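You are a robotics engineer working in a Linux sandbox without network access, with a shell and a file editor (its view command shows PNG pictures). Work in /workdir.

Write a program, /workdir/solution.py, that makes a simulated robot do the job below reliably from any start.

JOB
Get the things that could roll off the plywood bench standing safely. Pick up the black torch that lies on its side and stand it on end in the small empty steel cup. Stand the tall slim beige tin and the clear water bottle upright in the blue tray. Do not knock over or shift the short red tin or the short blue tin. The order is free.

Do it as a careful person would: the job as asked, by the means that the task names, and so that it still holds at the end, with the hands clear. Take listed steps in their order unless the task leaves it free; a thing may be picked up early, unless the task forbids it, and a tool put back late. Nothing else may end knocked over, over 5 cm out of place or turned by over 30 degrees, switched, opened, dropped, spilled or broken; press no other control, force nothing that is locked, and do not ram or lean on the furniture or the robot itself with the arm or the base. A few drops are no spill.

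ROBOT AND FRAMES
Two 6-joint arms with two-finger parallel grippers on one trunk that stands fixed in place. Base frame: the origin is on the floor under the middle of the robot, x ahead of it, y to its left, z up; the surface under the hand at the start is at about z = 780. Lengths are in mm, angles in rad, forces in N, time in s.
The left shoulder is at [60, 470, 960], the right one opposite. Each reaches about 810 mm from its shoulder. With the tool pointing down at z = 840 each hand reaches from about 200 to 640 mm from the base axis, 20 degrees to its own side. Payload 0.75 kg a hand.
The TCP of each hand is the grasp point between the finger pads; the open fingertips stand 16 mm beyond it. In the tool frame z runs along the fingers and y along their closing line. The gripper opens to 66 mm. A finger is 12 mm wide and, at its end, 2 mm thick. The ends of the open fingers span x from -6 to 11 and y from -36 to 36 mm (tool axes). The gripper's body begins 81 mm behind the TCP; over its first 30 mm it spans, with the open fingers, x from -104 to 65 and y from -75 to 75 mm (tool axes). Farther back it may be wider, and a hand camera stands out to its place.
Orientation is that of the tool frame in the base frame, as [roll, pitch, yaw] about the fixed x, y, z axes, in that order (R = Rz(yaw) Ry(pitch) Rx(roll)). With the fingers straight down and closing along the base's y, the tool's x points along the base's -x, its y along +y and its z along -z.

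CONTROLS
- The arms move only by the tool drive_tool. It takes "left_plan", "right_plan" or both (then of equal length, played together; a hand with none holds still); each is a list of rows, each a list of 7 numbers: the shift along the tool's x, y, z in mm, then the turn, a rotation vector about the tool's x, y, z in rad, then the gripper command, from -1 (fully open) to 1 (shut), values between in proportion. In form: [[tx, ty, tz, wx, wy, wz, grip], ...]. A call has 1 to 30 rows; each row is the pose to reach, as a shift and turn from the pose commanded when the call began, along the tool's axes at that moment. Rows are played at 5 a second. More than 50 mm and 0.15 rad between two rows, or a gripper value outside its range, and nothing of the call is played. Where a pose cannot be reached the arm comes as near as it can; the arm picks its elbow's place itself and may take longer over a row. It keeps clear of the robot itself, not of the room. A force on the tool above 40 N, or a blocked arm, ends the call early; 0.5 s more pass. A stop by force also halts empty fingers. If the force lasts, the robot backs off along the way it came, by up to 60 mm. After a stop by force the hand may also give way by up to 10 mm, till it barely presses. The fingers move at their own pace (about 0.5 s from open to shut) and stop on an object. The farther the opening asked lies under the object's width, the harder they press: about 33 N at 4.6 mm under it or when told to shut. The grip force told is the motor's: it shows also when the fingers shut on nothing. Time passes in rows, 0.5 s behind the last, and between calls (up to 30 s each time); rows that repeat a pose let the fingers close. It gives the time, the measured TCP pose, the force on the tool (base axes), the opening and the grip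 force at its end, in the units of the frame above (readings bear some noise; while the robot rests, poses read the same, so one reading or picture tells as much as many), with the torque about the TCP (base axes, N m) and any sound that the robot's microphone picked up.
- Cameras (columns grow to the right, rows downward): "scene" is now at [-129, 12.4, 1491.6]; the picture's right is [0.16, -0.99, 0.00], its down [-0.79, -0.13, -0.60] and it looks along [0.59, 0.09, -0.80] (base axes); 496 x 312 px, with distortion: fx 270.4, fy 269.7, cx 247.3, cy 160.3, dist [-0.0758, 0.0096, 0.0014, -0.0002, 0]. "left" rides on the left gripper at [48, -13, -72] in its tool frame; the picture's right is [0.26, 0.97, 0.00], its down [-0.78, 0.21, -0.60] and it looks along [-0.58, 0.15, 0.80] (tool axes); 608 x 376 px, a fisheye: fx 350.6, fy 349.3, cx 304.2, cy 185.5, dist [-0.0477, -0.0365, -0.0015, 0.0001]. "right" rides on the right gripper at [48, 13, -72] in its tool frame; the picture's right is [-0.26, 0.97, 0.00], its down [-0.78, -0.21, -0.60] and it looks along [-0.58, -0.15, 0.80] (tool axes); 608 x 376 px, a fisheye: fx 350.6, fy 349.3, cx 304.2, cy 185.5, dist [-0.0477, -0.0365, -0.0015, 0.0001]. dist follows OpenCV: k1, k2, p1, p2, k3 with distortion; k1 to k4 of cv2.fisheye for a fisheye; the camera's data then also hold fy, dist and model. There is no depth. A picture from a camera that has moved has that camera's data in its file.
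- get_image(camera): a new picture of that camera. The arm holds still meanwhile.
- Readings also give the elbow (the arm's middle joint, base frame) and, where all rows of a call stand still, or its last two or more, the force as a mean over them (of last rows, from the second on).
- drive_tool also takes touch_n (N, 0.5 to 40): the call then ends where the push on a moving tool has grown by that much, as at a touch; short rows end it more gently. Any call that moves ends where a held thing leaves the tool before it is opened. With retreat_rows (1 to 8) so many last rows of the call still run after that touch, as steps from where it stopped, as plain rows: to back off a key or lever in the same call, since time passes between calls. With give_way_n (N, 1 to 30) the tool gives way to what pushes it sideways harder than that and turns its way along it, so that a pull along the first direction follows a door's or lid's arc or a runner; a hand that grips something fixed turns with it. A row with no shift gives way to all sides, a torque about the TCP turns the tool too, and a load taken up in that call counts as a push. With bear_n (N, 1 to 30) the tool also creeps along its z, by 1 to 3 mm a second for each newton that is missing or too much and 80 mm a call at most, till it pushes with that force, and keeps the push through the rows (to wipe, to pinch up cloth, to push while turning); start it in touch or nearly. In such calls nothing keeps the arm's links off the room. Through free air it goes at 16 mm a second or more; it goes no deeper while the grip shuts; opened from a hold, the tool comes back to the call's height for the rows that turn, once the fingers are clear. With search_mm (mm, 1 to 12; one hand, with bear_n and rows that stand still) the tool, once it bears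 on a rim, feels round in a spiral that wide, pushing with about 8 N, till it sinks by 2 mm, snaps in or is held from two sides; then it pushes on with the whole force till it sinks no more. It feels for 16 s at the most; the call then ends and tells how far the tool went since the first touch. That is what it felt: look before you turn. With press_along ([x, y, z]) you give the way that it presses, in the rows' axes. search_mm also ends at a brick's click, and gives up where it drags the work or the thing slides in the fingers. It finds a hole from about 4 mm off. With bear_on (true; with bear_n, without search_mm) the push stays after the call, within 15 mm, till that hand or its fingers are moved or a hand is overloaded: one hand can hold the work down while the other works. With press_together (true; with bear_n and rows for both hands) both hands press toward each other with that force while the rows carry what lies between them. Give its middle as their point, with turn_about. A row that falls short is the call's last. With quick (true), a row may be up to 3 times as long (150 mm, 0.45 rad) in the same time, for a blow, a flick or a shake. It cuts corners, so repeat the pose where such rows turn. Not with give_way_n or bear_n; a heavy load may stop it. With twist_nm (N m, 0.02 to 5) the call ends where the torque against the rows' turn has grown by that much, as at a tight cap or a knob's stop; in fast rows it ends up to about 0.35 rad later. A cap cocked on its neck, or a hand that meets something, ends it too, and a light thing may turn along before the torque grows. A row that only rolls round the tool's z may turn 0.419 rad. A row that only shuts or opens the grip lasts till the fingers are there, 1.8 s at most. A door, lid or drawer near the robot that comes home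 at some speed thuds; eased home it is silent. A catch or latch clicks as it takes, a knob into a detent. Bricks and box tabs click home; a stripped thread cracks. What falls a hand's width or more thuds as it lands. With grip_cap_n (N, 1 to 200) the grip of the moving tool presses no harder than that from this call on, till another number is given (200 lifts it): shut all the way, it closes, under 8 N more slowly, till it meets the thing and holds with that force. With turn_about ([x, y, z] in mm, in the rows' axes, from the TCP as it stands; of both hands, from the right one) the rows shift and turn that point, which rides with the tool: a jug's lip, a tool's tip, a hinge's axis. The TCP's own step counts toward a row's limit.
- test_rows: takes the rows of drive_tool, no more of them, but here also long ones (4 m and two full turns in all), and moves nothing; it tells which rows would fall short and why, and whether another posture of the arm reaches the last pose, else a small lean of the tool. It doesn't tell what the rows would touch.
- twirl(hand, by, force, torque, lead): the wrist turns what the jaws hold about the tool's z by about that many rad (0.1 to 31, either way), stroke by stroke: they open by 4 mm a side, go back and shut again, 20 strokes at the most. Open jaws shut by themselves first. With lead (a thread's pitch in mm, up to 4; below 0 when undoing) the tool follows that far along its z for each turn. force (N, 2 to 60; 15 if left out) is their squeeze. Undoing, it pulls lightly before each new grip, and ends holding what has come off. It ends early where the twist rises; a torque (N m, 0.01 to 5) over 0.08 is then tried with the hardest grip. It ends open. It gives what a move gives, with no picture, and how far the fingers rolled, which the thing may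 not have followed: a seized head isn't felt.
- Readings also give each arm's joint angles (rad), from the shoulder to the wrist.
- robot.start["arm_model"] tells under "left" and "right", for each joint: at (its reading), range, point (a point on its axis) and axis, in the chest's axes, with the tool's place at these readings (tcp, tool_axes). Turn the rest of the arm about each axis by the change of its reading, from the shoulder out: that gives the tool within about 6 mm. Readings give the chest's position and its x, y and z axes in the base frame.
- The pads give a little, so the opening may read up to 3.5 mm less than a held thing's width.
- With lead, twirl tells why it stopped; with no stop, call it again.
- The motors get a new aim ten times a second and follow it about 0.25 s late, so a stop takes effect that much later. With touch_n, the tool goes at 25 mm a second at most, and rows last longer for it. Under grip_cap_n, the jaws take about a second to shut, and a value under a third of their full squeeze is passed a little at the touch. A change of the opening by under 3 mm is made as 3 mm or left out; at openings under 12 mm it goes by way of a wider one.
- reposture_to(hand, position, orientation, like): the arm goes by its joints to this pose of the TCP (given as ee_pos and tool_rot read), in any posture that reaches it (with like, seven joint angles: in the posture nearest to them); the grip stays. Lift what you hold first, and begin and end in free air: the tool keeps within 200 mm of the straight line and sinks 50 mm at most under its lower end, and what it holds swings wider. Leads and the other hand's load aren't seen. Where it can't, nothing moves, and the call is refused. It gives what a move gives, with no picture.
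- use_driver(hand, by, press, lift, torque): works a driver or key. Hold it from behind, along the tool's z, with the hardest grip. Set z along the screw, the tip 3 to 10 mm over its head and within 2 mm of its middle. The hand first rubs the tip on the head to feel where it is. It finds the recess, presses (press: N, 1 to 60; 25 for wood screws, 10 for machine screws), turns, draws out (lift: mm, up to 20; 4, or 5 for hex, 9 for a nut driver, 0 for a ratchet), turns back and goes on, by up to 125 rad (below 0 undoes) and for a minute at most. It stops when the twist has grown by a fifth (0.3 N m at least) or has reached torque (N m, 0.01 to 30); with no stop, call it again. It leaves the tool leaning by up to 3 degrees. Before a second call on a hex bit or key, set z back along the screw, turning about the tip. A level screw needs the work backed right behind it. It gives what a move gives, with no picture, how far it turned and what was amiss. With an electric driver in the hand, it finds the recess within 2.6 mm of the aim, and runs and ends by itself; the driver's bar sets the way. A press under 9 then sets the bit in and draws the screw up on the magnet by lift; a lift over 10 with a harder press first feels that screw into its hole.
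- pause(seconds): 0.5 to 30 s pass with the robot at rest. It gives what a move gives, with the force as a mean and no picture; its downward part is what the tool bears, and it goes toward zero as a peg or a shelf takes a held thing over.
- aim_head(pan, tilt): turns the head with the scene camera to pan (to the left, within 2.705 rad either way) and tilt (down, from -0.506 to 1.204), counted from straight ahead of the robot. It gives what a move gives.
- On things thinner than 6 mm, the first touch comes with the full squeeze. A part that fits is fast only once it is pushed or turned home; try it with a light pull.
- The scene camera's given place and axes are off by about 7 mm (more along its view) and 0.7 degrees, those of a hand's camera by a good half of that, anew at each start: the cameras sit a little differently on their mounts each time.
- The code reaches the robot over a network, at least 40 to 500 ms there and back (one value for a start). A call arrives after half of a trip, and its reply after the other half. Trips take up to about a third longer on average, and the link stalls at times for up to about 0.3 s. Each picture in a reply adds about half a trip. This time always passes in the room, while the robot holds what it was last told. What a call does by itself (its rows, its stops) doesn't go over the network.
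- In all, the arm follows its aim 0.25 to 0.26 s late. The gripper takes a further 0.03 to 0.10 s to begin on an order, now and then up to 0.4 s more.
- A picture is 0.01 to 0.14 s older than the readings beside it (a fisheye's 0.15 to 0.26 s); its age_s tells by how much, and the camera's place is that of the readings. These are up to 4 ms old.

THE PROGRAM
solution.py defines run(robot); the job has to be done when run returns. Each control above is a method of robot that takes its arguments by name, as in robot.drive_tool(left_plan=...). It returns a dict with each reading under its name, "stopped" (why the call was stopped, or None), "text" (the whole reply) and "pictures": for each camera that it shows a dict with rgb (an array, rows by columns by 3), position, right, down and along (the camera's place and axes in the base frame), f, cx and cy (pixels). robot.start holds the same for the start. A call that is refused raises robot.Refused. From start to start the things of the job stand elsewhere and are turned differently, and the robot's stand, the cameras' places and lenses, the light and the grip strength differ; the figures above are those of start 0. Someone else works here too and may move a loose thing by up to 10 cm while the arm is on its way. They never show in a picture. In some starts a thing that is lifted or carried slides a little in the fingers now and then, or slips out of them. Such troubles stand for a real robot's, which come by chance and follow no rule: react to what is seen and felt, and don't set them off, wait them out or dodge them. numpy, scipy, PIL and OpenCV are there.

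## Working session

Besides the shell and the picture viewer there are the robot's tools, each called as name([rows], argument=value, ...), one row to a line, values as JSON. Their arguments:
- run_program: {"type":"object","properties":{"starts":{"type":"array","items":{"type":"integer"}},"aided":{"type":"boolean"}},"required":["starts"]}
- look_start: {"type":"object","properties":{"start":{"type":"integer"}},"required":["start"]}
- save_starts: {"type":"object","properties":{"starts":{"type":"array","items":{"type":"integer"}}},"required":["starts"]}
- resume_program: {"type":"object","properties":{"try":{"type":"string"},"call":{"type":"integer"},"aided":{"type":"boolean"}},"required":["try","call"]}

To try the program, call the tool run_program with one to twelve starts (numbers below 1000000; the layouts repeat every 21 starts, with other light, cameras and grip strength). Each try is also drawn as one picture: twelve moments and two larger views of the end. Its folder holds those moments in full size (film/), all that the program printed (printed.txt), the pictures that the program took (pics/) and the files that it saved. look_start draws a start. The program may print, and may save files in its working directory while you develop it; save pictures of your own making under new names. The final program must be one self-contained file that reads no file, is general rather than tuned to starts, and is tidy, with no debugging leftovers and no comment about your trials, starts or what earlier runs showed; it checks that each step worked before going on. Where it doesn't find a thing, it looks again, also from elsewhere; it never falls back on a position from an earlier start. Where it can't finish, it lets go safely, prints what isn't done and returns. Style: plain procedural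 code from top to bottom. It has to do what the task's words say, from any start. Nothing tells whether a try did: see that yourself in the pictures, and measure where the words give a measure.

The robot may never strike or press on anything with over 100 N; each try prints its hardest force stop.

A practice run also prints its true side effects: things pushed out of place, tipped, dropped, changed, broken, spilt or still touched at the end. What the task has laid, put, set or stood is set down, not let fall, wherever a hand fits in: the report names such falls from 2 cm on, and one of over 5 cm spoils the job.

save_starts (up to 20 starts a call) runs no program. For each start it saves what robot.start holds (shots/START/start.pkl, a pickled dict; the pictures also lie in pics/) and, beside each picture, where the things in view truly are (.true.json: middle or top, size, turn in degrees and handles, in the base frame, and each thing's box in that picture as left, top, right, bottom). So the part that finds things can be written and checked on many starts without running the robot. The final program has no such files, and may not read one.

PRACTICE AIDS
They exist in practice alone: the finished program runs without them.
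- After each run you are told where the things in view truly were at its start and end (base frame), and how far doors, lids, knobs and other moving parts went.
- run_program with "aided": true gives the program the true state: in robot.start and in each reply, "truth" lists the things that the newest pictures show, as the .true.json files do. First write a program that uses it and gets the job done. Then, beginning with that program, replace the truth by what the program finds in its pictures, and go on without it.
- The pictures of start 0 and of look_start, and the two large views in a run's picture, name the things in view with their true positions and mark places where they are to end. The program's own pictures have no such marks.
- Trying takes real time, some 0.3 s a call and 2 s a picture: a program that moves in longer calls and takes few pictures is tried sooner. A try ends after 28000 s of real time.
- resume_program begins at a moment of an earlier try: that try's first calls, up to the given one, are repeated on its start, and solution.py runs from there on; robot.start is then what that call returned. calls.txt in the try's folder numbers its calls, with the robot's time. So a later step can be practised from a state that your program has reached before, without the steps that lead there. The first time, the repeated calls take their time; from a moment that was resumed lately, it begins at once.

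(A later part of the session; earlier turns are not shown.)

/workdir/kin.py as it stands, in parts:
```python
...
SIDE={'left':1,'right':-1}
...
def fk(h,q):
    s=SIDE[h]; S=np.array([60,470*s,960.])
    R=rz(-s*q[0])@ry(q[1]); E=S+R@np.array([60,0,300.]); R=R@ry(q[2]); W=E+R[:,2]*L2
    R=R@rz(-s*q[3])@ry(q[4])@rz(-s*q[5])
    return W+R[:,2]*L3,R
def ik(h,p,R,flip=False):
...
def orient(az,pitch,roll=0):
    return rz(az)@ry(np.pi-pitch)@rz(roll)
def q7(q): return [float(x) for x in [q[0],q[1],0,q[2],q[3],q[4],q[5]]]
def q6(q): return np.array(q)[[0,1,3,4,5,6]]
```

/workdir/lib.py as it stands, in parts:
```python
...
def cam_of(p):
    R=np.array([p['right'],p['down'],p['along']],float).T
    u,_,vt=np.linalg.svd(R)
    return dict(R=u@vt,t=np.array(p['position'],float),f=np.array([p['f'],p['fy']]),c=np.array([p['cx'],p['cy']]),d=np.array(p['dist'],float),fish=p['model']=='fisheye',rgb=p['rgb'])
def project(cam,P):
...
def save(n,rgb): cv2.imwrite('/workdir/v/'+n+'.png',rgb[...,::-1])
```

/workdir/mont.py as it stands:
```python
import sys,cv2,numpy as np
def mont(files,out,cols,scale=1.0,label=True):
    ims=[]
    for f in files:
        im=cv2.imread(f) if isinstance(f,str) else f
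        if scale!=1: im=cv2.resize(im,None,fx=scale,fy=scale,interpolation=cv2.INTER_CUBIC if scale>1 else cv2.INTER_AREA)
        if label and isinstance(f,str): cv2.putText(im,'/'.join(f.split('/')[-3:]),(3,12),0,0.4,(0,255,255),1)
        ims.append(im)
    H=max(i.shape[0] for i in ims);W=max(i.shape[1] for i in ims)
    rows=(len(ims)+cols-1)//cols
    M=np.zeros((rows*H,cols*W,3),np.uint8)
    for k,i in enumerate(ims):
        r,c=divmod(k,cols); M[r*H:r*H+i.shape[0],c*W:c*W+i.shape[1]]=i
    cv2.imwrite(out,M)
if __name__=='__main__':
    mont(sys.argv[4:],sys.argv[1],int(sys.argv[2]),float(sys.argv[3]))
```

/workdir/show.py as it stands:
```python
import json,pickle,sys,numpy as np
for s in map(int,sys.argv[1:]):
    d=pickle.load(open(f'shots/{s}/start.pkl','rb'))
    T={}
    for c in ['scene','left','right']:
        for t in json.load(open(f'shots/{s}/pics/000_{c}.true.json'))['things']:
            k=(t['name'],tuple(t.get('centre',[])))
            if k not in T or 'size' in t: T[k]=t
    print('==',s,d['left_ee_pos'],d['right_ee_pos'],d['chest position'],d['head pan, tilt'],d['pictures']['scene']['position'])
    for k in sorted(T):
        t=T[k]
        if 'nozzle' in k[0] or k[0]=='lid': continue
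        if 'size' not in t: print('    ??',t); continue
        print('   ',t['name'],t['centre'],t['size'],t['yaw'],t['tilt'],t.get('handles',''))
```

View /workdir/v/a.png

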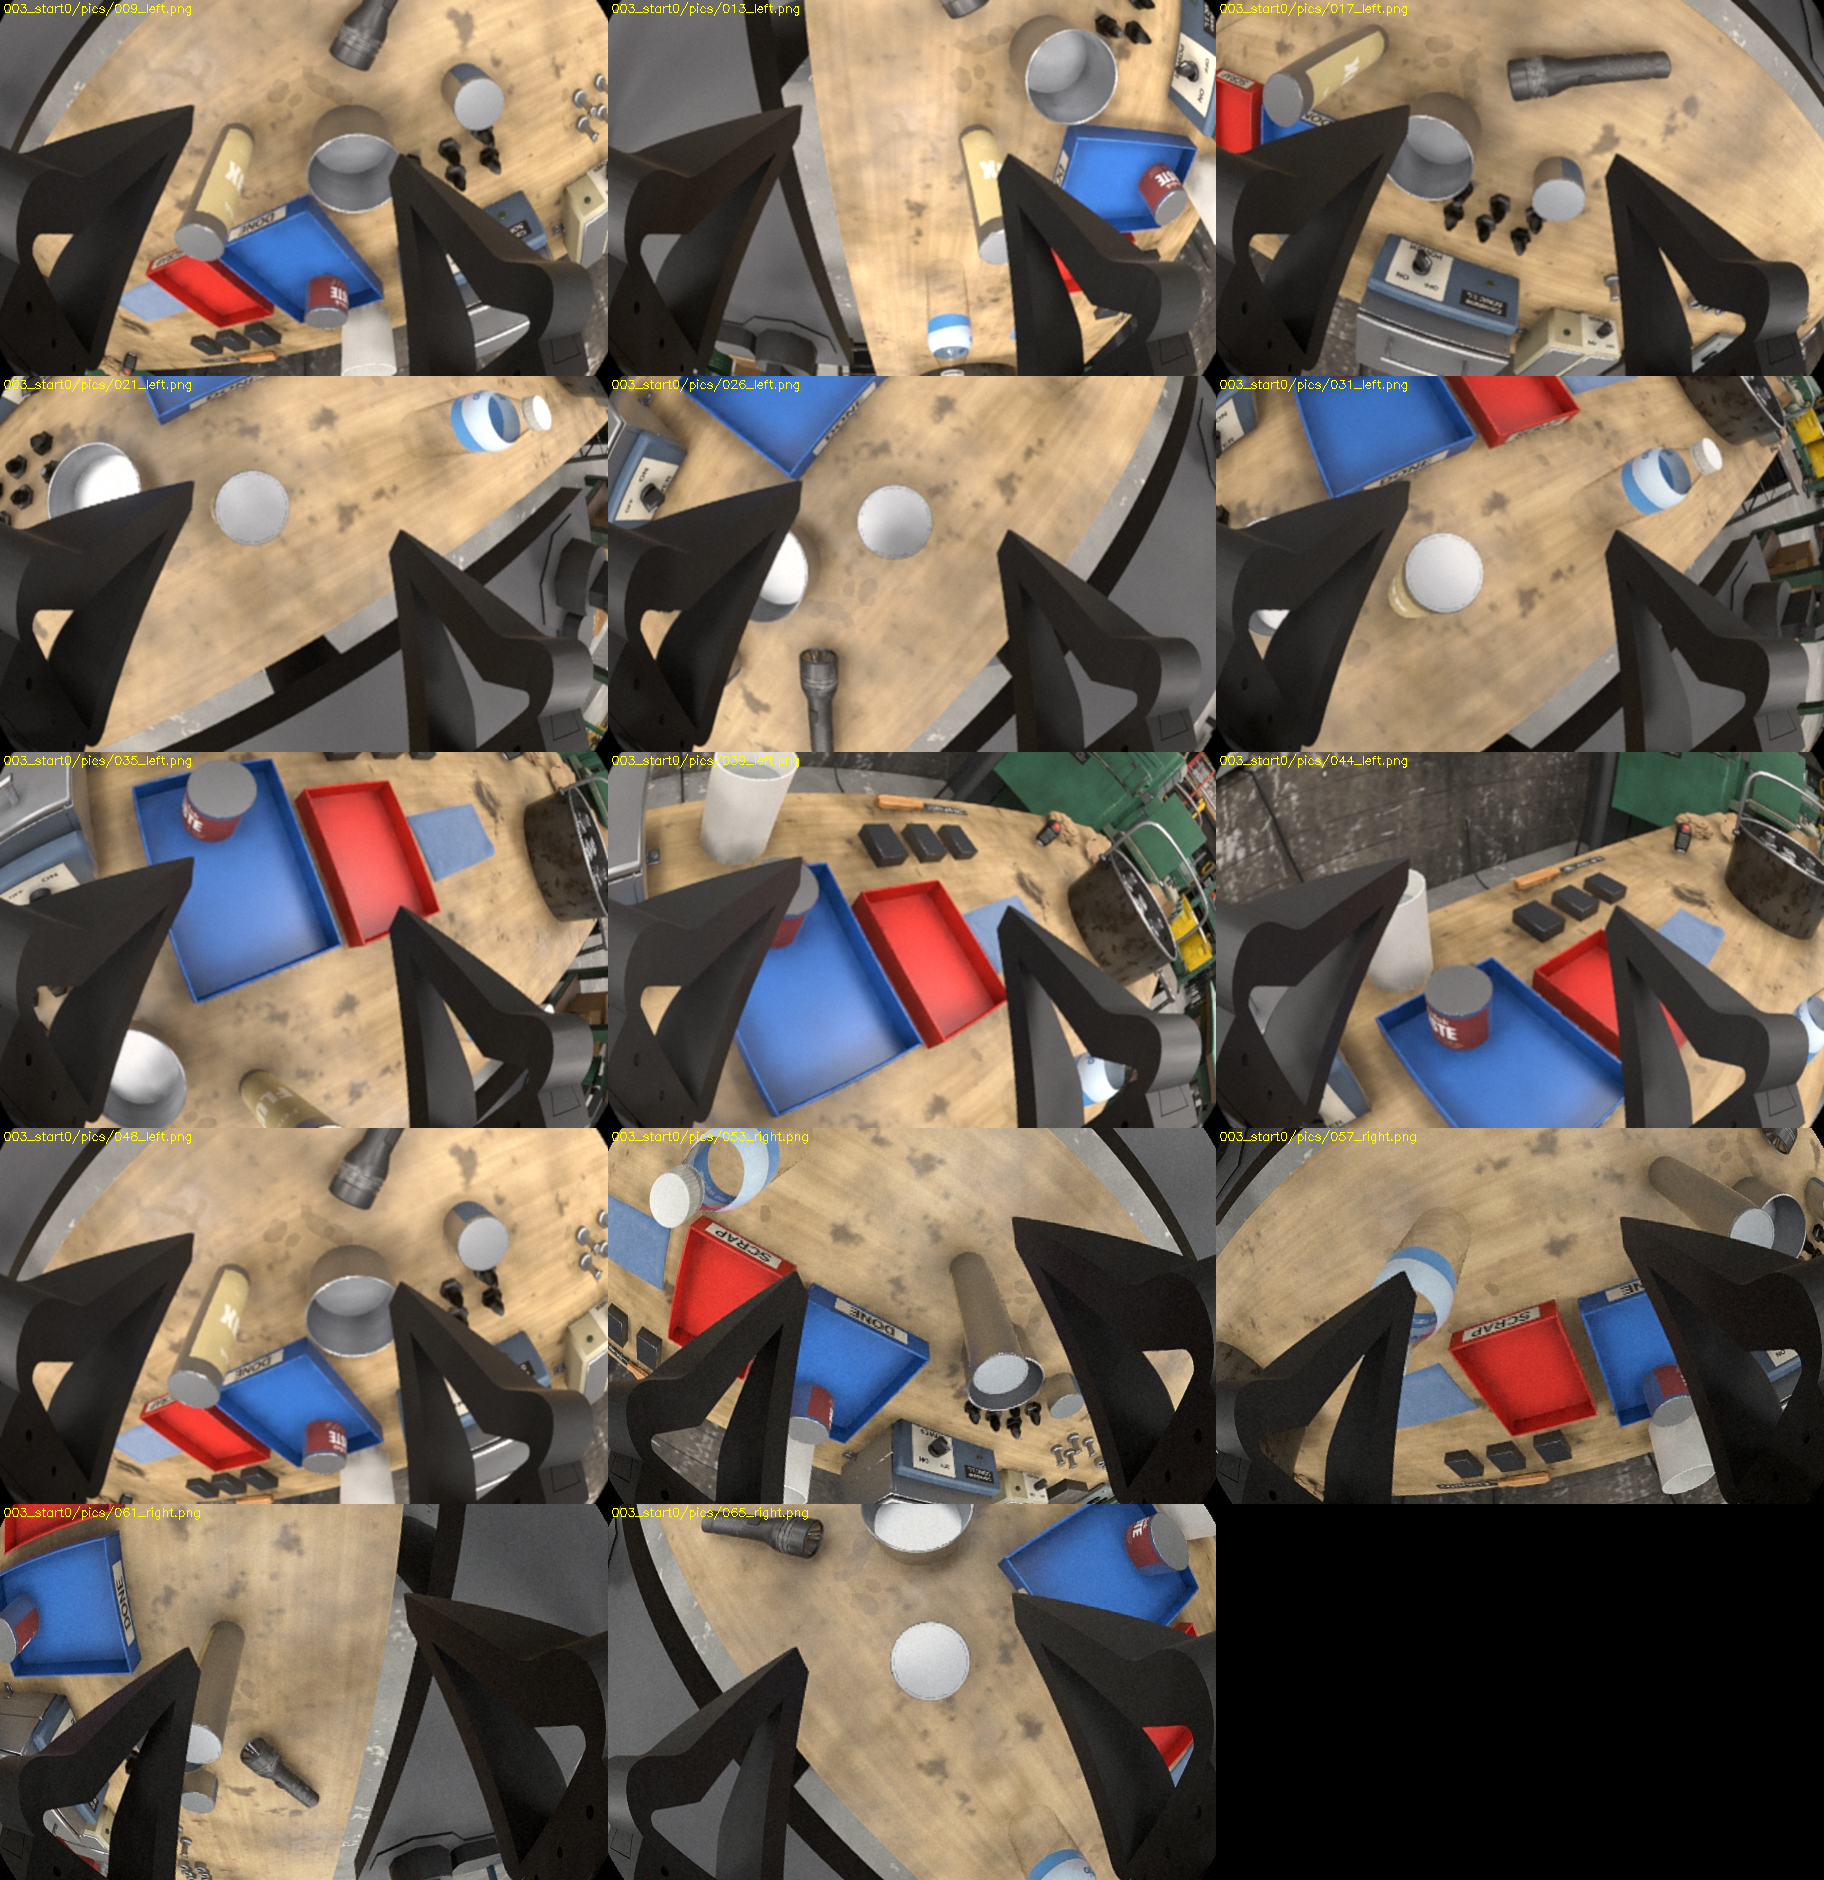

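View /workdir/v/b.png

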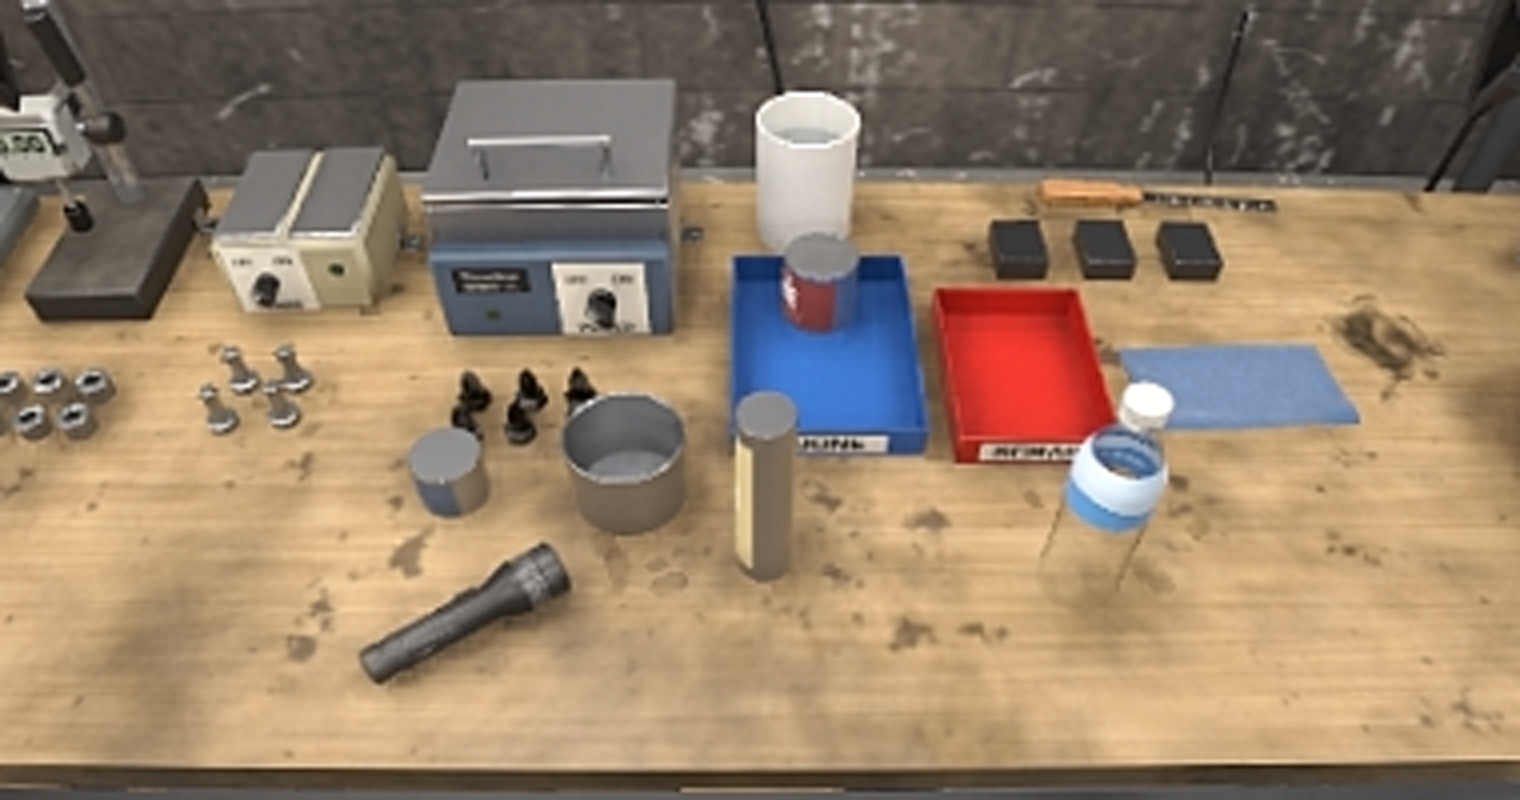

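```bash
cd /workdir; cat > reg.py <<'E'
from lib import *
from scipy.optimize import least_squares
RES=1.5
GX,GY=np.meshgrid(np.arange(225,900,RES),np.arange(-600,600,RES),indexing='ij')
GRID=np.stack([GX,GY,np.full_like(GX,780)],-1)
def wood(rgb):
    im=cv2.GaussianBlur(rgb.astype(np.float32),(0,0),1.0)+4
    a=np.log(im[...,0]/im[...,2]); b=np.log(im[...,1]**2/im[...,0]/im[...,2]); L=im.mean(-1)
    m=(a>0.15)&(a<1.0)&(b>-0.15)&(b<0.4)&(L>55)
    return m
def texture(cam,sig=2.0):
    uv=project(cam,GRID).astype(np.float32)
    m=cv2.erode(wood(cam['rgb']).astype(np.uint8),np.ones((5,5),np.uint8)).astype(np.float32)
    m[:3]=0;m[-3:]=0;m[:,:3]=0;m[:,-3:]=0
    L=np.log(cv2.GaussianBlur(cam['rgb'].astype(np.float32).mean(-1),(0,0),0.7)+4)
    o=cv2.remap(L,uv[...,0],uv[...,1],cv2.INTER_LINEAR); m=cv2.remap(m,uv[...,0],uv[...,1],cv2.INTER_NEAREST)
    v=GRID-cam['t']; D=np.linalg.norm(v,axis=-1)
    m*=(v@cam['R'][:,2]>0.5*D)&(-v[...,2]>0.35*D)
    g=lambda s:cv2.GaussianBlur(o*m,(0,0),s/RES)/(cv2.GaussianBlur(m,(0,0),s/RES)+1e-4)
    t=np.clip(g(sig)-g(9),-0.12,0.06)*m
    return t,m
def shifts(A,B,half=20,reach=8,step=16,thr=0.5):
    (a,ma),(b,mb)=A,B; out=[]
    H,W=a.shape; e=half+reach
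    for i in range(e,H-e,step):
        for j in range(e,W-e,step):
            s=np.s_[i-half:i+half+1,j-half:j+half+1]
            if (ma[s]*mb[s]).mean()<0.7: continue
            c=cv2.matchTemplate(b[i-e:i+e+1,j-e:j+e+1],a[s],cv2.TM_CCOEFF_NORMED)
            y,x=np.unravel_index(c.argmax(),c.shape)
            if c[y,x]<thr or min(x,y)==0 or max(x,y)==2*reach: continue
            n=c[y-1:y+2,x-1:x+2]
            g=np.array([n[2,1]-n[0,1],n[1,2]-n[1,0]])/2; xy=(n[2,2]+n[0,0]-n[0,2]-n[2,0])/4
            Hs=-np.array([[n[2,1]+n[0,1]-2*n[1,1],xy],[xy,n[1,2]+n[1,0]-2*n[1,1]]])
            if np.linalg.eigvalsh(Hs)[0]<0.01: continue
            d=np.array([y,x])-reach+np.linalg.solve(Hs,g)
            w=a[s]**2; ci=(w.sum(1)@np.arange(-half,half+1))/w.sum(); cj=(w.sum(0)@np.arange(-half,half+1))/w.sum()
            p=GRID[i,j,:2]+np.array([ci,cj])*RES
            out.append(np.r_[p,p+d*RES,c[y,x]])
    return np.array(out).reshape(-1,5)
def moved(cam,x):
    return dict(cam,R=Rot.from_rotvec(x[:3]).as_matrix()@cam['R'],t=cam['t']+x[3:6])
def transfer(c0,c1,P):
    v=(np.c_[P,np.full(len(P),780.)]-c0['t'])@c0['R']@c1['R'].T
    return (c1['t']+v*((780-c1['t'][2])/v[:,2])[:,None])[:,:2]
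def register(cam,ref,verbose=False):
    cur=cam; x=np.zeros(6); sg=np.r_[[0.06]*3,[10]*3]
    for half,reach,fs in [(26,34,5),(22,10,2),(18,5,1),(18,4,1)]:
        M=shifts(texture(cur),ref,half,reach,step=half*2//3)
        if len(M)<6: return None
        f=lambda x:(transfer(cur,moved(cam,x),M[:,:2])-M[:,2:4])
        if reach>20:
            d=M[:,2:4]-M[:,:2]; k=(np.linalg.norm(d[:,None]-d[None],axis=-1)<10).sum(1).argmax()
            M=M[np.linalg.norm(d-d[k],axis=1)<22]
        for it in range(6):
            w=1/np.sqrt(1+(f(x)**2).sum(1)/fs**2) if it else np.ones(len(M))
            x=least_squares(lambda x:np.r_[(f(x)*w[:,None]).ravel()/fs,x/sg],x,x_scale=sg).x
        e=np.linalg.norm(f(x),axis=1)
        if verbose: print(len(M),np.median(e).round(2),np.degrees(x[:3]).round(2),x[3:].round(1))
        cur=moved(cam,x)
    return cur,x,len(M),np.median(e)
if __name__=='__main__':
    import sys,time
    log=pickle.load(open(sys.argv[1]+'/log.pkl','rb'))
    P=[(c,cam_of(r['pictures'][c]),r) for n,k,r in log for c in r['pictures']]
    ref=texture(P[0][1],1.2); save('a',np.dstack([np.clip(ref[0]*1000+150,0,255).astype(np.uint8)]*3))
    out=[]
    for c,cam,r in P:
        if c=='scene': continue
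        t=time.time(); o=register(cam,ref)
        if o is None: print(c,'fail'); continue
        print(c,np.degrees(r[c+'_joint angles']).round(0),'rot',np.degrees(o[1][:3]).round(1),'t',o[1][3:].round(1),o[2],o[3].round(2),round(time.time()-t,1))
        out.append((c,cam,o[0],r))
    pickle.dump((P[0][1],out),open(sys.argv[1]+'/reg.pkl','wb'))
E
python3 reg.py runs/003_start0
```

```text
Traceback (most recent call last):
  File "/workdir/reg.py", line 72, in <module>
    print(c,np.degrees(r[c+'_joint angles']).round(0),'rot',np.degrees(o[1][:3]).round(1),'t',o[1][3:].round(1),o[2],o[3].round(2),round(time.time()-t,1))
                       ~^^^^^^^^^^^^^^^^^^^
KeyError: 'left_joint angles'
```

View /workdir/v/a.png

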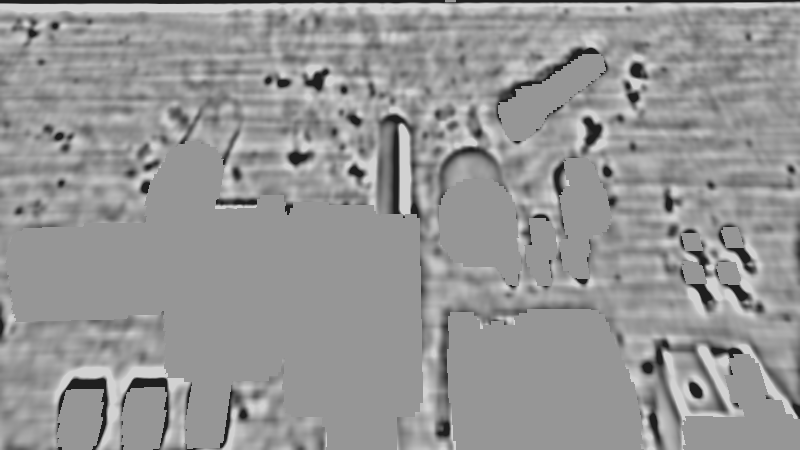

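```bash
cd /workdir; python3 - <<'E'
s=open('reg.py').read()
s=s.replace("P=[(c,cam_of(r['pictures'][c]),r) for n,k,r in log for c in r['pictures']]","""P=[];last=None
    for n,k,r in log:
        if 'left_ee_pos' in r: last=r
        P+=[(c,cam_of(r['pictures'][c]),last) for c in r['pictures']]""")
open('reg.py','w').write(s)
E
python3 reg.py runs/003_start0; python3 -c "
import pickle
log=pickle.load(open('runs/003_start0/log.pkl','rb'))
for n,k,r in log[4:9]: print(n,k,list(r.keys()) if n=='get_image' else '',r['text'][:200] if n=='get_image' else '')"
```

```text
left [50. 12.  0. 76. -0. 93. -0.] rot [-3.6 -0.9  2.3] t [-2.9  8.8 11.2] 320 1.12 0.7
left [ 50.  12.   0.  76.  -0.  94. -57.] rot [-3.3 -0.9  2.2] t [ 4.1 10.  12.6] 320 0.63 0.6
left [50. 12.  0. 75.  0. 94. 57.] rot [-3.8 -1.1  2.2] t [-6.1  2.5 15. ] 343 0.91 0.7
left [  54.   27.    0.   58.    0.   67. -166.] rot [-3.9 -0.4  2. ] t [ 7.5  1.4 24.3] 283 0.56 0.5
left [ 54.  27.   0.  58.  -0.  68. 166.] rot [-4.1 -0.7  2. ] t [ 2.5 -0.2 24.9] 312 0.54 0.6
left [  54.   16.    0.   87.    0.   29. -166.] rot [-4.1 -0.1  2.2] t [ 4.7  7.3 25.9] 307 0.61 0.6
left [  43.   44.    0.   36.    0.   56. -167.] rot [-3.8 -0.9  1.7] t [ 8.6  7.3 27.6] 212 0.62 0.5
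left [  43.   33.    0.   74.   -3.    2. -164.] rot [-4.3 -0.7  1.4] t [ 3.7 16.  25.5] 78 0.77 0.3
left fail
left [50. 14.  0. 76. -0. 93.  0.] rot [-3.6 -0.9  2.3] t [-2.3  8.2 11.3] 305 1.1 0.6
right [50. 12.  0. 76.  0. 93. -0.] rot [ 1.4  0.5 -0.2] t [ 8.  -1.4  8.9] 267 0.76 0.6
right [50. 12.  0. 75.  0. 94. 57.] rot [ 1.3  0.2 -0.1] t [ 9.4 -0.2  9.8] 292 0.71 0.6
right [ 50.  12.   0.  75.  -0.  94. -57.] rot [ 1.2  0.9 -0.1] t [ 9.2 -4.5  9.4] 339 0.68 0.6
right [ 54.  27.   0.  58.   0.  68. 166.] rot [ 0.7  0.4 -0.2] t [13.4 -1.1 10.6] 256 0.63 0.5
right [  54.   27.    0.   58.   -0.   68. -166.] rot [ 0.8  0.7 -0.2] t [13.4 -3.   9.2] 259 0.56 0.5
right [ 54.  16.   0.  87.   0.  28. 166.] rot [ 0.7  0.7 -0.6] t [14.8 -3.9  9.6] 268 0.64 0.5
right [ 43.  44.   0.  35.   0.  56. 166.] rot [ 0.8  0.6 -0. ] t [18.7 -2.2 11.8] 207 0.72 0.5
right [ 43.  33.   0.  74.   4.   1. 162.] rot [ 0.8  0.6 -0.8] t [17.9 -6.9 11.7] 124 0.72 0.5
right [  43.   33.    0.   80.   -0.  -17. -165.] rot [ 0.5  0.4 -0.9] t [15.3 -8.4 11.1] 83 0.81 0.4
right [50. 14.  0. 75.  0. 94. -0.] rot [ 1.3  0.6 -0.2] t [ 8.5 -1.1  8.8] 254 0.7 0.6
get_image {'camera': 'scene'} ['stopped', 'text', 'taken', 'truth', 'pictures'] taken
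reposture_to {'hand': 'left', 'position': [330.0, 149.99999999999994, 1060.0000000000002], 'orientation': [3.141592653589793, 2.220446049250313e-16, 2.271650734679347], 'like': [0.8699419189104465, 0.20297775501145734, 0.0, 1.30693423959738, -1.0608600534563885e-32, 1.6316806589809558, 1.6295435932973794e-17]}  
pause {'seconds': 0.5}  
get_image {'camera': 'left'} ['stopped', 'text', 'taken', 'truth', 'pictures'] taken
get_image {'camera': 'scene'} ['stopped', 'text', 'taken', 'truth', 'pictures'] taken
```

```bash
cd /workdir; cat > ba.py <<'E'
from reg import *
from kin import *
import sys
np.set_printoptions(suppress=True,linewidth=170,precision=2)
def toolpose(r,h): return np.array(r[h+'_ee_pos']),Rot.from_euler('xyz',r[h+'_tool_rot']).as_matrix()
def collect(d):
    scene,out=pickle.load(open(d+'/reg.pkl','rb'))
    cams=[scene]+[o[2] for o in out]; tex=[texture(scene,1.2)]+[texture(c,2) for c in cams[1:]]; fine=[None]+[texture(c,1.2) for c in cams[1:]]
    obs=[]
    for a in range(1,len(cams)):
        for b in range(a):
            M=shifts(tex[a] if b==0 else fine[a],tex[b] if b==0 else fine[b],16,4,step=24,thr=0.7)
            if len(M)<4: continue
            loc=lambda c,P:(np.c_[P,np.full(len(P),780.)]-c['t'])@c['R']
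            obs.append((a,b,loc(cams[a],M[:,:2]),loc(cams[b],M[:,2:4])))
    A=np.concatenate([[o[0]]*len(o[2]) for o in obs]);B=np.concatenate([[o[1]]*len(o[2]) for o in obs])
    return scene,out,A,B,np.vstack([o[2] for o in obs]),np.vstack([o[3] for o in obs])
def hits(Rs,ts,I,V):
    v=np.einsum('nij,nj->ni',Rs[I],V); t=ts[I]; return t[:,:2]+v[:,:2]*((780-t[:,2])/v[:,2])[:,None]
def solve(poses,x,sg,A,B,VA,VB,its=8):
    def f(x):
        Rs,ts=poses(x); return (hits(Rs,ts,A,VA)-hits(Rs,ts,B,VB))
    for it in range(its):
        e=f(x); s=max(0.3,np.median(np.linalg.norm(e,axis=1))); w=(1/np.sqrt(1+(e**2).sum(1)/s**2)/s)[:,None]
        J=np.array([((f(x+np.eye(len(x))[k]*sg[k]*1e-3)-e)*w).ravel()*1e3 for k in range(len(x))]).T
        x=x-sg*np.linalg.solve(J.T@J+np.eye(len(x)),J.T@(e*w).ravel()+x/sg)
    return x,np.median(np.linalg.norm(f(x),axis=1))
if __name__=='__main__':
    scene,out,A,B,VA,VB=collect(sys.argv[1]); print(len(A))
    raw=[scene]+[o[1] for o in out]
    def free(x):
        c=[moved(c,x[6*i:6*i+6]) for i,c in enumerate(raw)]; return np.array([k['R'] for k in c]),np.array([k['t'] for k in c])
    x0=np.concatenate([np.zeros(6)]+[np.r_[Rot.from_matrix(o[2]['R']@o[1]['R'].T).as_rotvec(),o[2]['t']-o[1]['t']] for o in out])
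    sg=np.r_[[.012]*3,[7]*3,np.tile(np.r_[[.06]*3,[15]*3],len(out))]
    x,e=solve(free,x0,sg,A,B,VA,VB,6); print('free',e)
    X=x.reshape(-1,6).copy(); X[:,:3]*=57.3; print(X)
    pickle.dump((scene,out,A,B,VA,VB,free(x)),open(sys.argv[1]+'/ba.pkl','wb'))
E
time python3 ba.py runs/003_start0
```

```text
5110
free 0.4323499067404626
[[  0.04   0.44  -0.36  50.34   1.01 -85.91]
 [ -3.61  -0.61   1.85  -7.29 -15.67 -33.07]
 [ -3.39  -0.61   1.86  -6.01 -17.71 -33.5 ]
 [ -3.81  -0.71   1.78  -9.2  -15.05 -29.75]
 [ -3.93  -0.25   1.64 -15.93  -1.61 -23.9 ]
 [ -4.    -0.29   1.63 -17.05  -1.22 -23.78]
 [ -4.14   0.15   1.75 -15.93   0.86 -20.4 ]
 [ -3.96  -0.71   1.34 -32.91   0.27 -22.56]
 [ -4.47  -0.26   0.74 -32.12   5.25 -18.87]
 [ -3.59  -0.62   1.88  -7.36 -15.32 -31.46]
 [  1.47   0.79  -0.5    0.84  19.96 -35.78]
 [  1.31   0.51  -0.49   3.14  15.6  -35.11]
 [  1.35   1.1   -0.42  -4.08  19.92 -36.79]
 [  0.85   0.86  -0.59  -7.3   -4.34 -36.51]
 [  0.82   0.84  -0.53 -10.64  -3.17 -37.12]
 [  0.91   0.85  -1.    -5.71  -3.9  -35.23]
 [  1.04   0.73  -0.52 -23.2   -4.3  -36.73]
 [  0.96   0.83  -1.18 -20.62  -3.15 -32.16]
 [  0.95   0.99  -1.09 -20.46  -0.67 -34.82]
 [  1.43   0.86  -0.55   0.68  19.62 -34.43]]
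real	0m5.273s
user	0m5.485s
sys	0m0.487s
```

```bash
cd /workdir; python3 - <<'E'
s=open('ba.py').read()
s=s.replace("return (hits(Rs,ts,A,VA)-hits(Rs,ts,B,VB))","return (hits(Rs,ts,A,VA)-hits(Rs,ts,B,VB))*(H0/(ts[:,2]-780))[A][:,None]")
s=s.replace("    def f(x):\n","    H0=poses(x)[1][:,2]-780\n    def f(x):\n")
open('ba.py','w').write(s)
E
python3 ba.py runs/003_start0
cat > ba2.py <<'E'
from ba import *
scene,out,A,B,VA,VB,(Rf,tf)=pickle.load(open(sys.argv[1]+'/ba.pkl','rb'))
info=[]
for c,cam,_,r in out:
    q=q6(r[c+'_joint angles']); p,R=toolpose(r,c); p0,R0=fk(c,q)
    info.append((c,q,p,R,p0,R0,R.T@cam['R'],R.T@(cam['t']-p)))
def model(x,mode):
    c=moved(scene,x[:6]); Rs=[c['R']];ts=[c['t']]
    for h,q,p,R,p0,R0,Rm,tm in info:
        y=x[6:32] if h=='left' else x[32:58]
        a=q[1]+q[2]; zt=R0[:,2]; d=np.array([np.cos(q[0]),-SIDE[h]*np.sin(q[0]),0])
        sag=np.array([0,np.sin(q[1]+.2)*y[18]+np.sin(a)*y[19],np.sin(a)*y[20],0,zt@d*y[21],0])
        p1,R1=fk(h,q+y[:6]+sag); S=np.array([60,470*SIDE[h],912.])
        Rb=Rot.from_rotvec(y[12:15]).as_matrix()
        p1=S+Rb@(p1+p-p0-S)+y[15:18]; R1=Rb@R1@R0.T@R
        Rs.append(R1@Rot.from_rotvec(y[6:9]).as_matrix()@Rm); ts.append(p1+R1@(tm+y[9:12]))
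    return np.array(Rs),np.array(ts)
for name,(j,m,b,s) in dict(joints=(1,1,0,0),base=(0,1,1,0),jb=(1,1,1,0),js=(1,1,0,1),all=(1,1,1,1)).items():
    arm=np.r_[[.04*j]*6,[.007*m]*3,[3*m]*3,[.04*b]*3,[15*b]*3,[.03*s]*4,[0]*4]+1e-7
    sg=np.r_[[.012]*3,[7]*3,arm,arm]
    x,e=solve(lambda x:model(x,0),np.zeros(58),sg,A,B,VA,VB,10)
    print(name,round(e,3),'scene',x[:3]*57.3,x[3:6])
    for y in (x[6:32],x[32:58]): print('  q',y[:6]*57.3,'mount',y[6:9]*57.3,y[9:12],'base',y[12:15]*57.3,y[15:18],'sag',y[18:22]*57.3)
E
python3 ba2.py runs/003_start0
```

```text
5110
free 0.49355844676179583
[[  0.04   0.44  -0.36   5.71   1.21 -11.02]
 [ -3.61  -0.61   1.85  -8.75   4.     4.56]
 [ -3.39  -0.62   1.86  -2.2    4.21   4.07]
 [ -3.81  -0.71   1.78 -11.49  -1.12   8.22]
 [ -3.93  -0.25   1.64  -2.54  -0.43  15.82]
 [ -4.    -0.3    1.63  -5.64  -2.28  16.25]
 [ -4.14   0.14   1.75  -4.39   4.87  17.37]
 [ -3.95  -0.72   1.34  -4.97   3.88  16.77]
 [ -4.47  -0.28   0.75  -6.88  11.93  16.04]
 [ -3.59  -0.63   1.88  -8.46   3.76   4.8 ]
 [  1.47   0.79  -0.5    0.16   0.93   1.61]
 [  1.31   0.51  -0.49   2.08   1.7    2.33]
 [  1.34   1.1   -0.42  -0.25  -1.56   0.55]
 [  0.85   0.86  -0.59   5.12  -4.06   2.09]
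 [  0.81   0.83  -0.53   3.26  -4.78   1.13]
 [  0.9    0.85  -1.     4.9   -6.11   1.31]
 [  1.03   0.72  -0.52   4.23  -5.85   1.56]
 [  0.95   0.83  -1.19   4.27  -7.5    1.88]
 [  0.93   0.98  -1.09   4.96  -8.21  -1.52]
 [  1.43   0.86  -0.55   0.38   1.07   1.69]]
joints 0.723 scene [ 0.08  0.15 -1.02] [  6.53   1.42 -11.96]
  q [ 0.16 -0.47  0.32  1.39 -3.24  1.61] mount [0.17 0.08 0.27] [ 7.24  2.5  -6.13] base [-0.  0. -0.] [-0.  0. -0.] sag [ 0.  0.  0. -0.]
  q [-1.23 -0.55  0.73  1.18 -0.64 -0.51] mount [-0.19 -0.29  0.52] [ 0.06  2.48 -1.48] base [0. 0. 0.] [ 0. -0. -0.] sag [ 0. -0. -0.  0.]
base 1.572 scene [-0.31  0.85 -0.11] [  6.05   3.79 -13.11]
  q [-0. -0. -0.  0. -0.  0.] mount [ 0.28  0.21 -0.95] [  5.5    3.26 -13.91] base [-3.87 -0.67  1.25] [-17.86 -23.02 -34.81] sag [ 0. -0. -0. -0.]
  q [ 0.  0.  0.  0.  0. -0.] mount [-0.2  -0.09 -0.22] [-1.75  1.57 -3.12] base [ 1.1   1.01 -0.27] [-9.9   5.62 -4.59] sag [-0.  0.  0.  0.]
jb 0.595 scene [-0.02  0.45 -0.23] [  3.34   0.39 -10.86]
  q [-1.05  0.21  0.11  1.14 -3.11  1.11] mount [ 0.19  0.11 -0.21] [ 6.78  2.2  -6.65] base [-0.77  0.13 -0.39] [-14.67  -0.92  -0.92] sag [ 0.  0.  0. -0.]
  q [-0.77  0.59  0.3   1.16 -0.58 -0.28] mount [-0.19 -0.27  0.33] [-0.02  2.35 -1.94] base [ 0.59 -0.25  0.45] [-0.67 -0.87  0.86] sag [ 0. -0. -0. -0.]
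js 0.682 scene [ 0.1   0.25 -1.01] [  5.83   1.07 -10.75]
  q [ 0.21 -3.16  2.4   1.49 -3.31  1.6 ] mount [0.18 0.05 0.21] [ 7.52  2.48 -7.37] base [-0.  0. -0.] [-0.  0. -0.] sag [ 0.33  2.51 -1.86 -0.21]
  q [-1.16 -0.37  1.33  1.25 -0.62 -0.15] mount [-0.2  -0.23  0.23] [-0.24  2.27 -0.87] base [ 0.  0. -0.] [ 0. -0. -0.] sag [ 0.3  -0.6  -0.36  0.05]
all 0.591 scene [-0.06  0.45 -0.09] [  3.19   0.54 -11.04]
  q [-1.85 -0.36 -1.72  1.13 -3.08  1.11] mount [ 0.19  0.08 -0.19] [ 7.03  2.29 -8.08] base [-0.6   0.28 -1.  ] [-15.75  -2.05  -3.17] sag [ 0.04  0.11  2.04 -0.08]
  q [ 0.92  0.65  1.05  1.18 -0.55 -0.12] mount [-0.19 -0.23  0.19] [-0.27  2.26 -1.32] base [ 0.63 -0.34 -1.06] [ 1.12 -0.45  0.89] sag [ 0.16 -0.22 -0.63  0.05]
```

```bash
cd /workdir
cat > solution.py <<E
$(cat kin.py)
import pickle,time
def run(robot):
    log=[]
    T={}
    def do(name,**k):
        try: r=getattr(robot,name)(**k)
        except robot.Refused as e:
            print('refused',name,k,e); return None
        log.append((name,k,r))
        for t in r.get('truth',[]) if isinstance(r.get('truth'),list) else []:
            if t['name'] in T and 'size' in t and np.linalg.norm(np.array(t['centre'])-T[t['name']])>3 and t['name'] in('torch','flux tin','water bottle','counting cup','blue tray','tips tin'): print('MOVED',len(log),t)
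            T[t['name']]=np.array(t['centre'])
        return r
    def goq(h,q):
        p,R=fk(h,q)
        return do('reposture_to',hand=h,position=p.tolist(),orientation=Rot.from_matrix(R).as_euler('xyz').tolist(),like=q7(q))
    def go(h,p,pitch,daz=0,roll=0,back=0,pic=True):
        s=SIDE[h]; p=np.array(p,float); az=np.arctan2(p[1]-470*s,p[0]-60)+daz*s; R=orient(az,pitch,roll); p=p-back*R[:,2]
        qs=[ik(h,p,R,f) for f in (0,1)]
        if qs[0] is None: print('no ik',h,p,pitch); return
        goq(h,min(qs,key=lambda q:abs(q[3])))
        if pic: do('pause',seconds=0.5); do('get_image',camera=h)
    do('aim_head',pan=0.0,tilt=0.92)
    for h in SIDE: go(h,[320,360*SIDE[h],1130],0.25,-0.7,0,pic=False)
    do('get_image',camera='scene')
    for h in SIDE: do('get_image',camera=h)
    print(T)
    at=lambda n,z:[T[n][0],T[n][1],z]
    h='right'
    go(h,[400,-250,1130],0.8,0.25,np.pi)
    go(h,at('water bottle',1010),0.8,0.25,np.pi,80)
    go(h,at('water bottle',1040),1.2,0.25,np.pi,20)
    go(h,at('flux tin',1010),0.9,0.25,np.pi,80)
    go(h,[580,T['blue tray'][1],1060],0.9,0.25,np.pi,0)
    go(h,[400,-250,1130],0.8,0.25,np.pi,pic=False)
    go(h,[320,-360,1130],0.25,-0.7,0)
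    h='left'
    go(h,at('torch',1050),0.1,0,0,30)
    go(h,at('torch',1020),0.3,0,1.5,30)
    go(h,[400,250,1130],0.8,0.25,np.pi)
    go(h,at('counting cup',1050),1.0,0.25,np.pi,0)
    go(h,at('flux tin',1020),1.0,0.25,np.pi,80)
    go(h,[400,250,1130],0.8,0.25,np.pi,pic=False)
    go(h,[320,360,1130],0.25,-0.7,0)
    do('get_image',camera='scene')
    pickle.dump(log,open('log.pkl','wb'))
E
```

```text
(no output)
```

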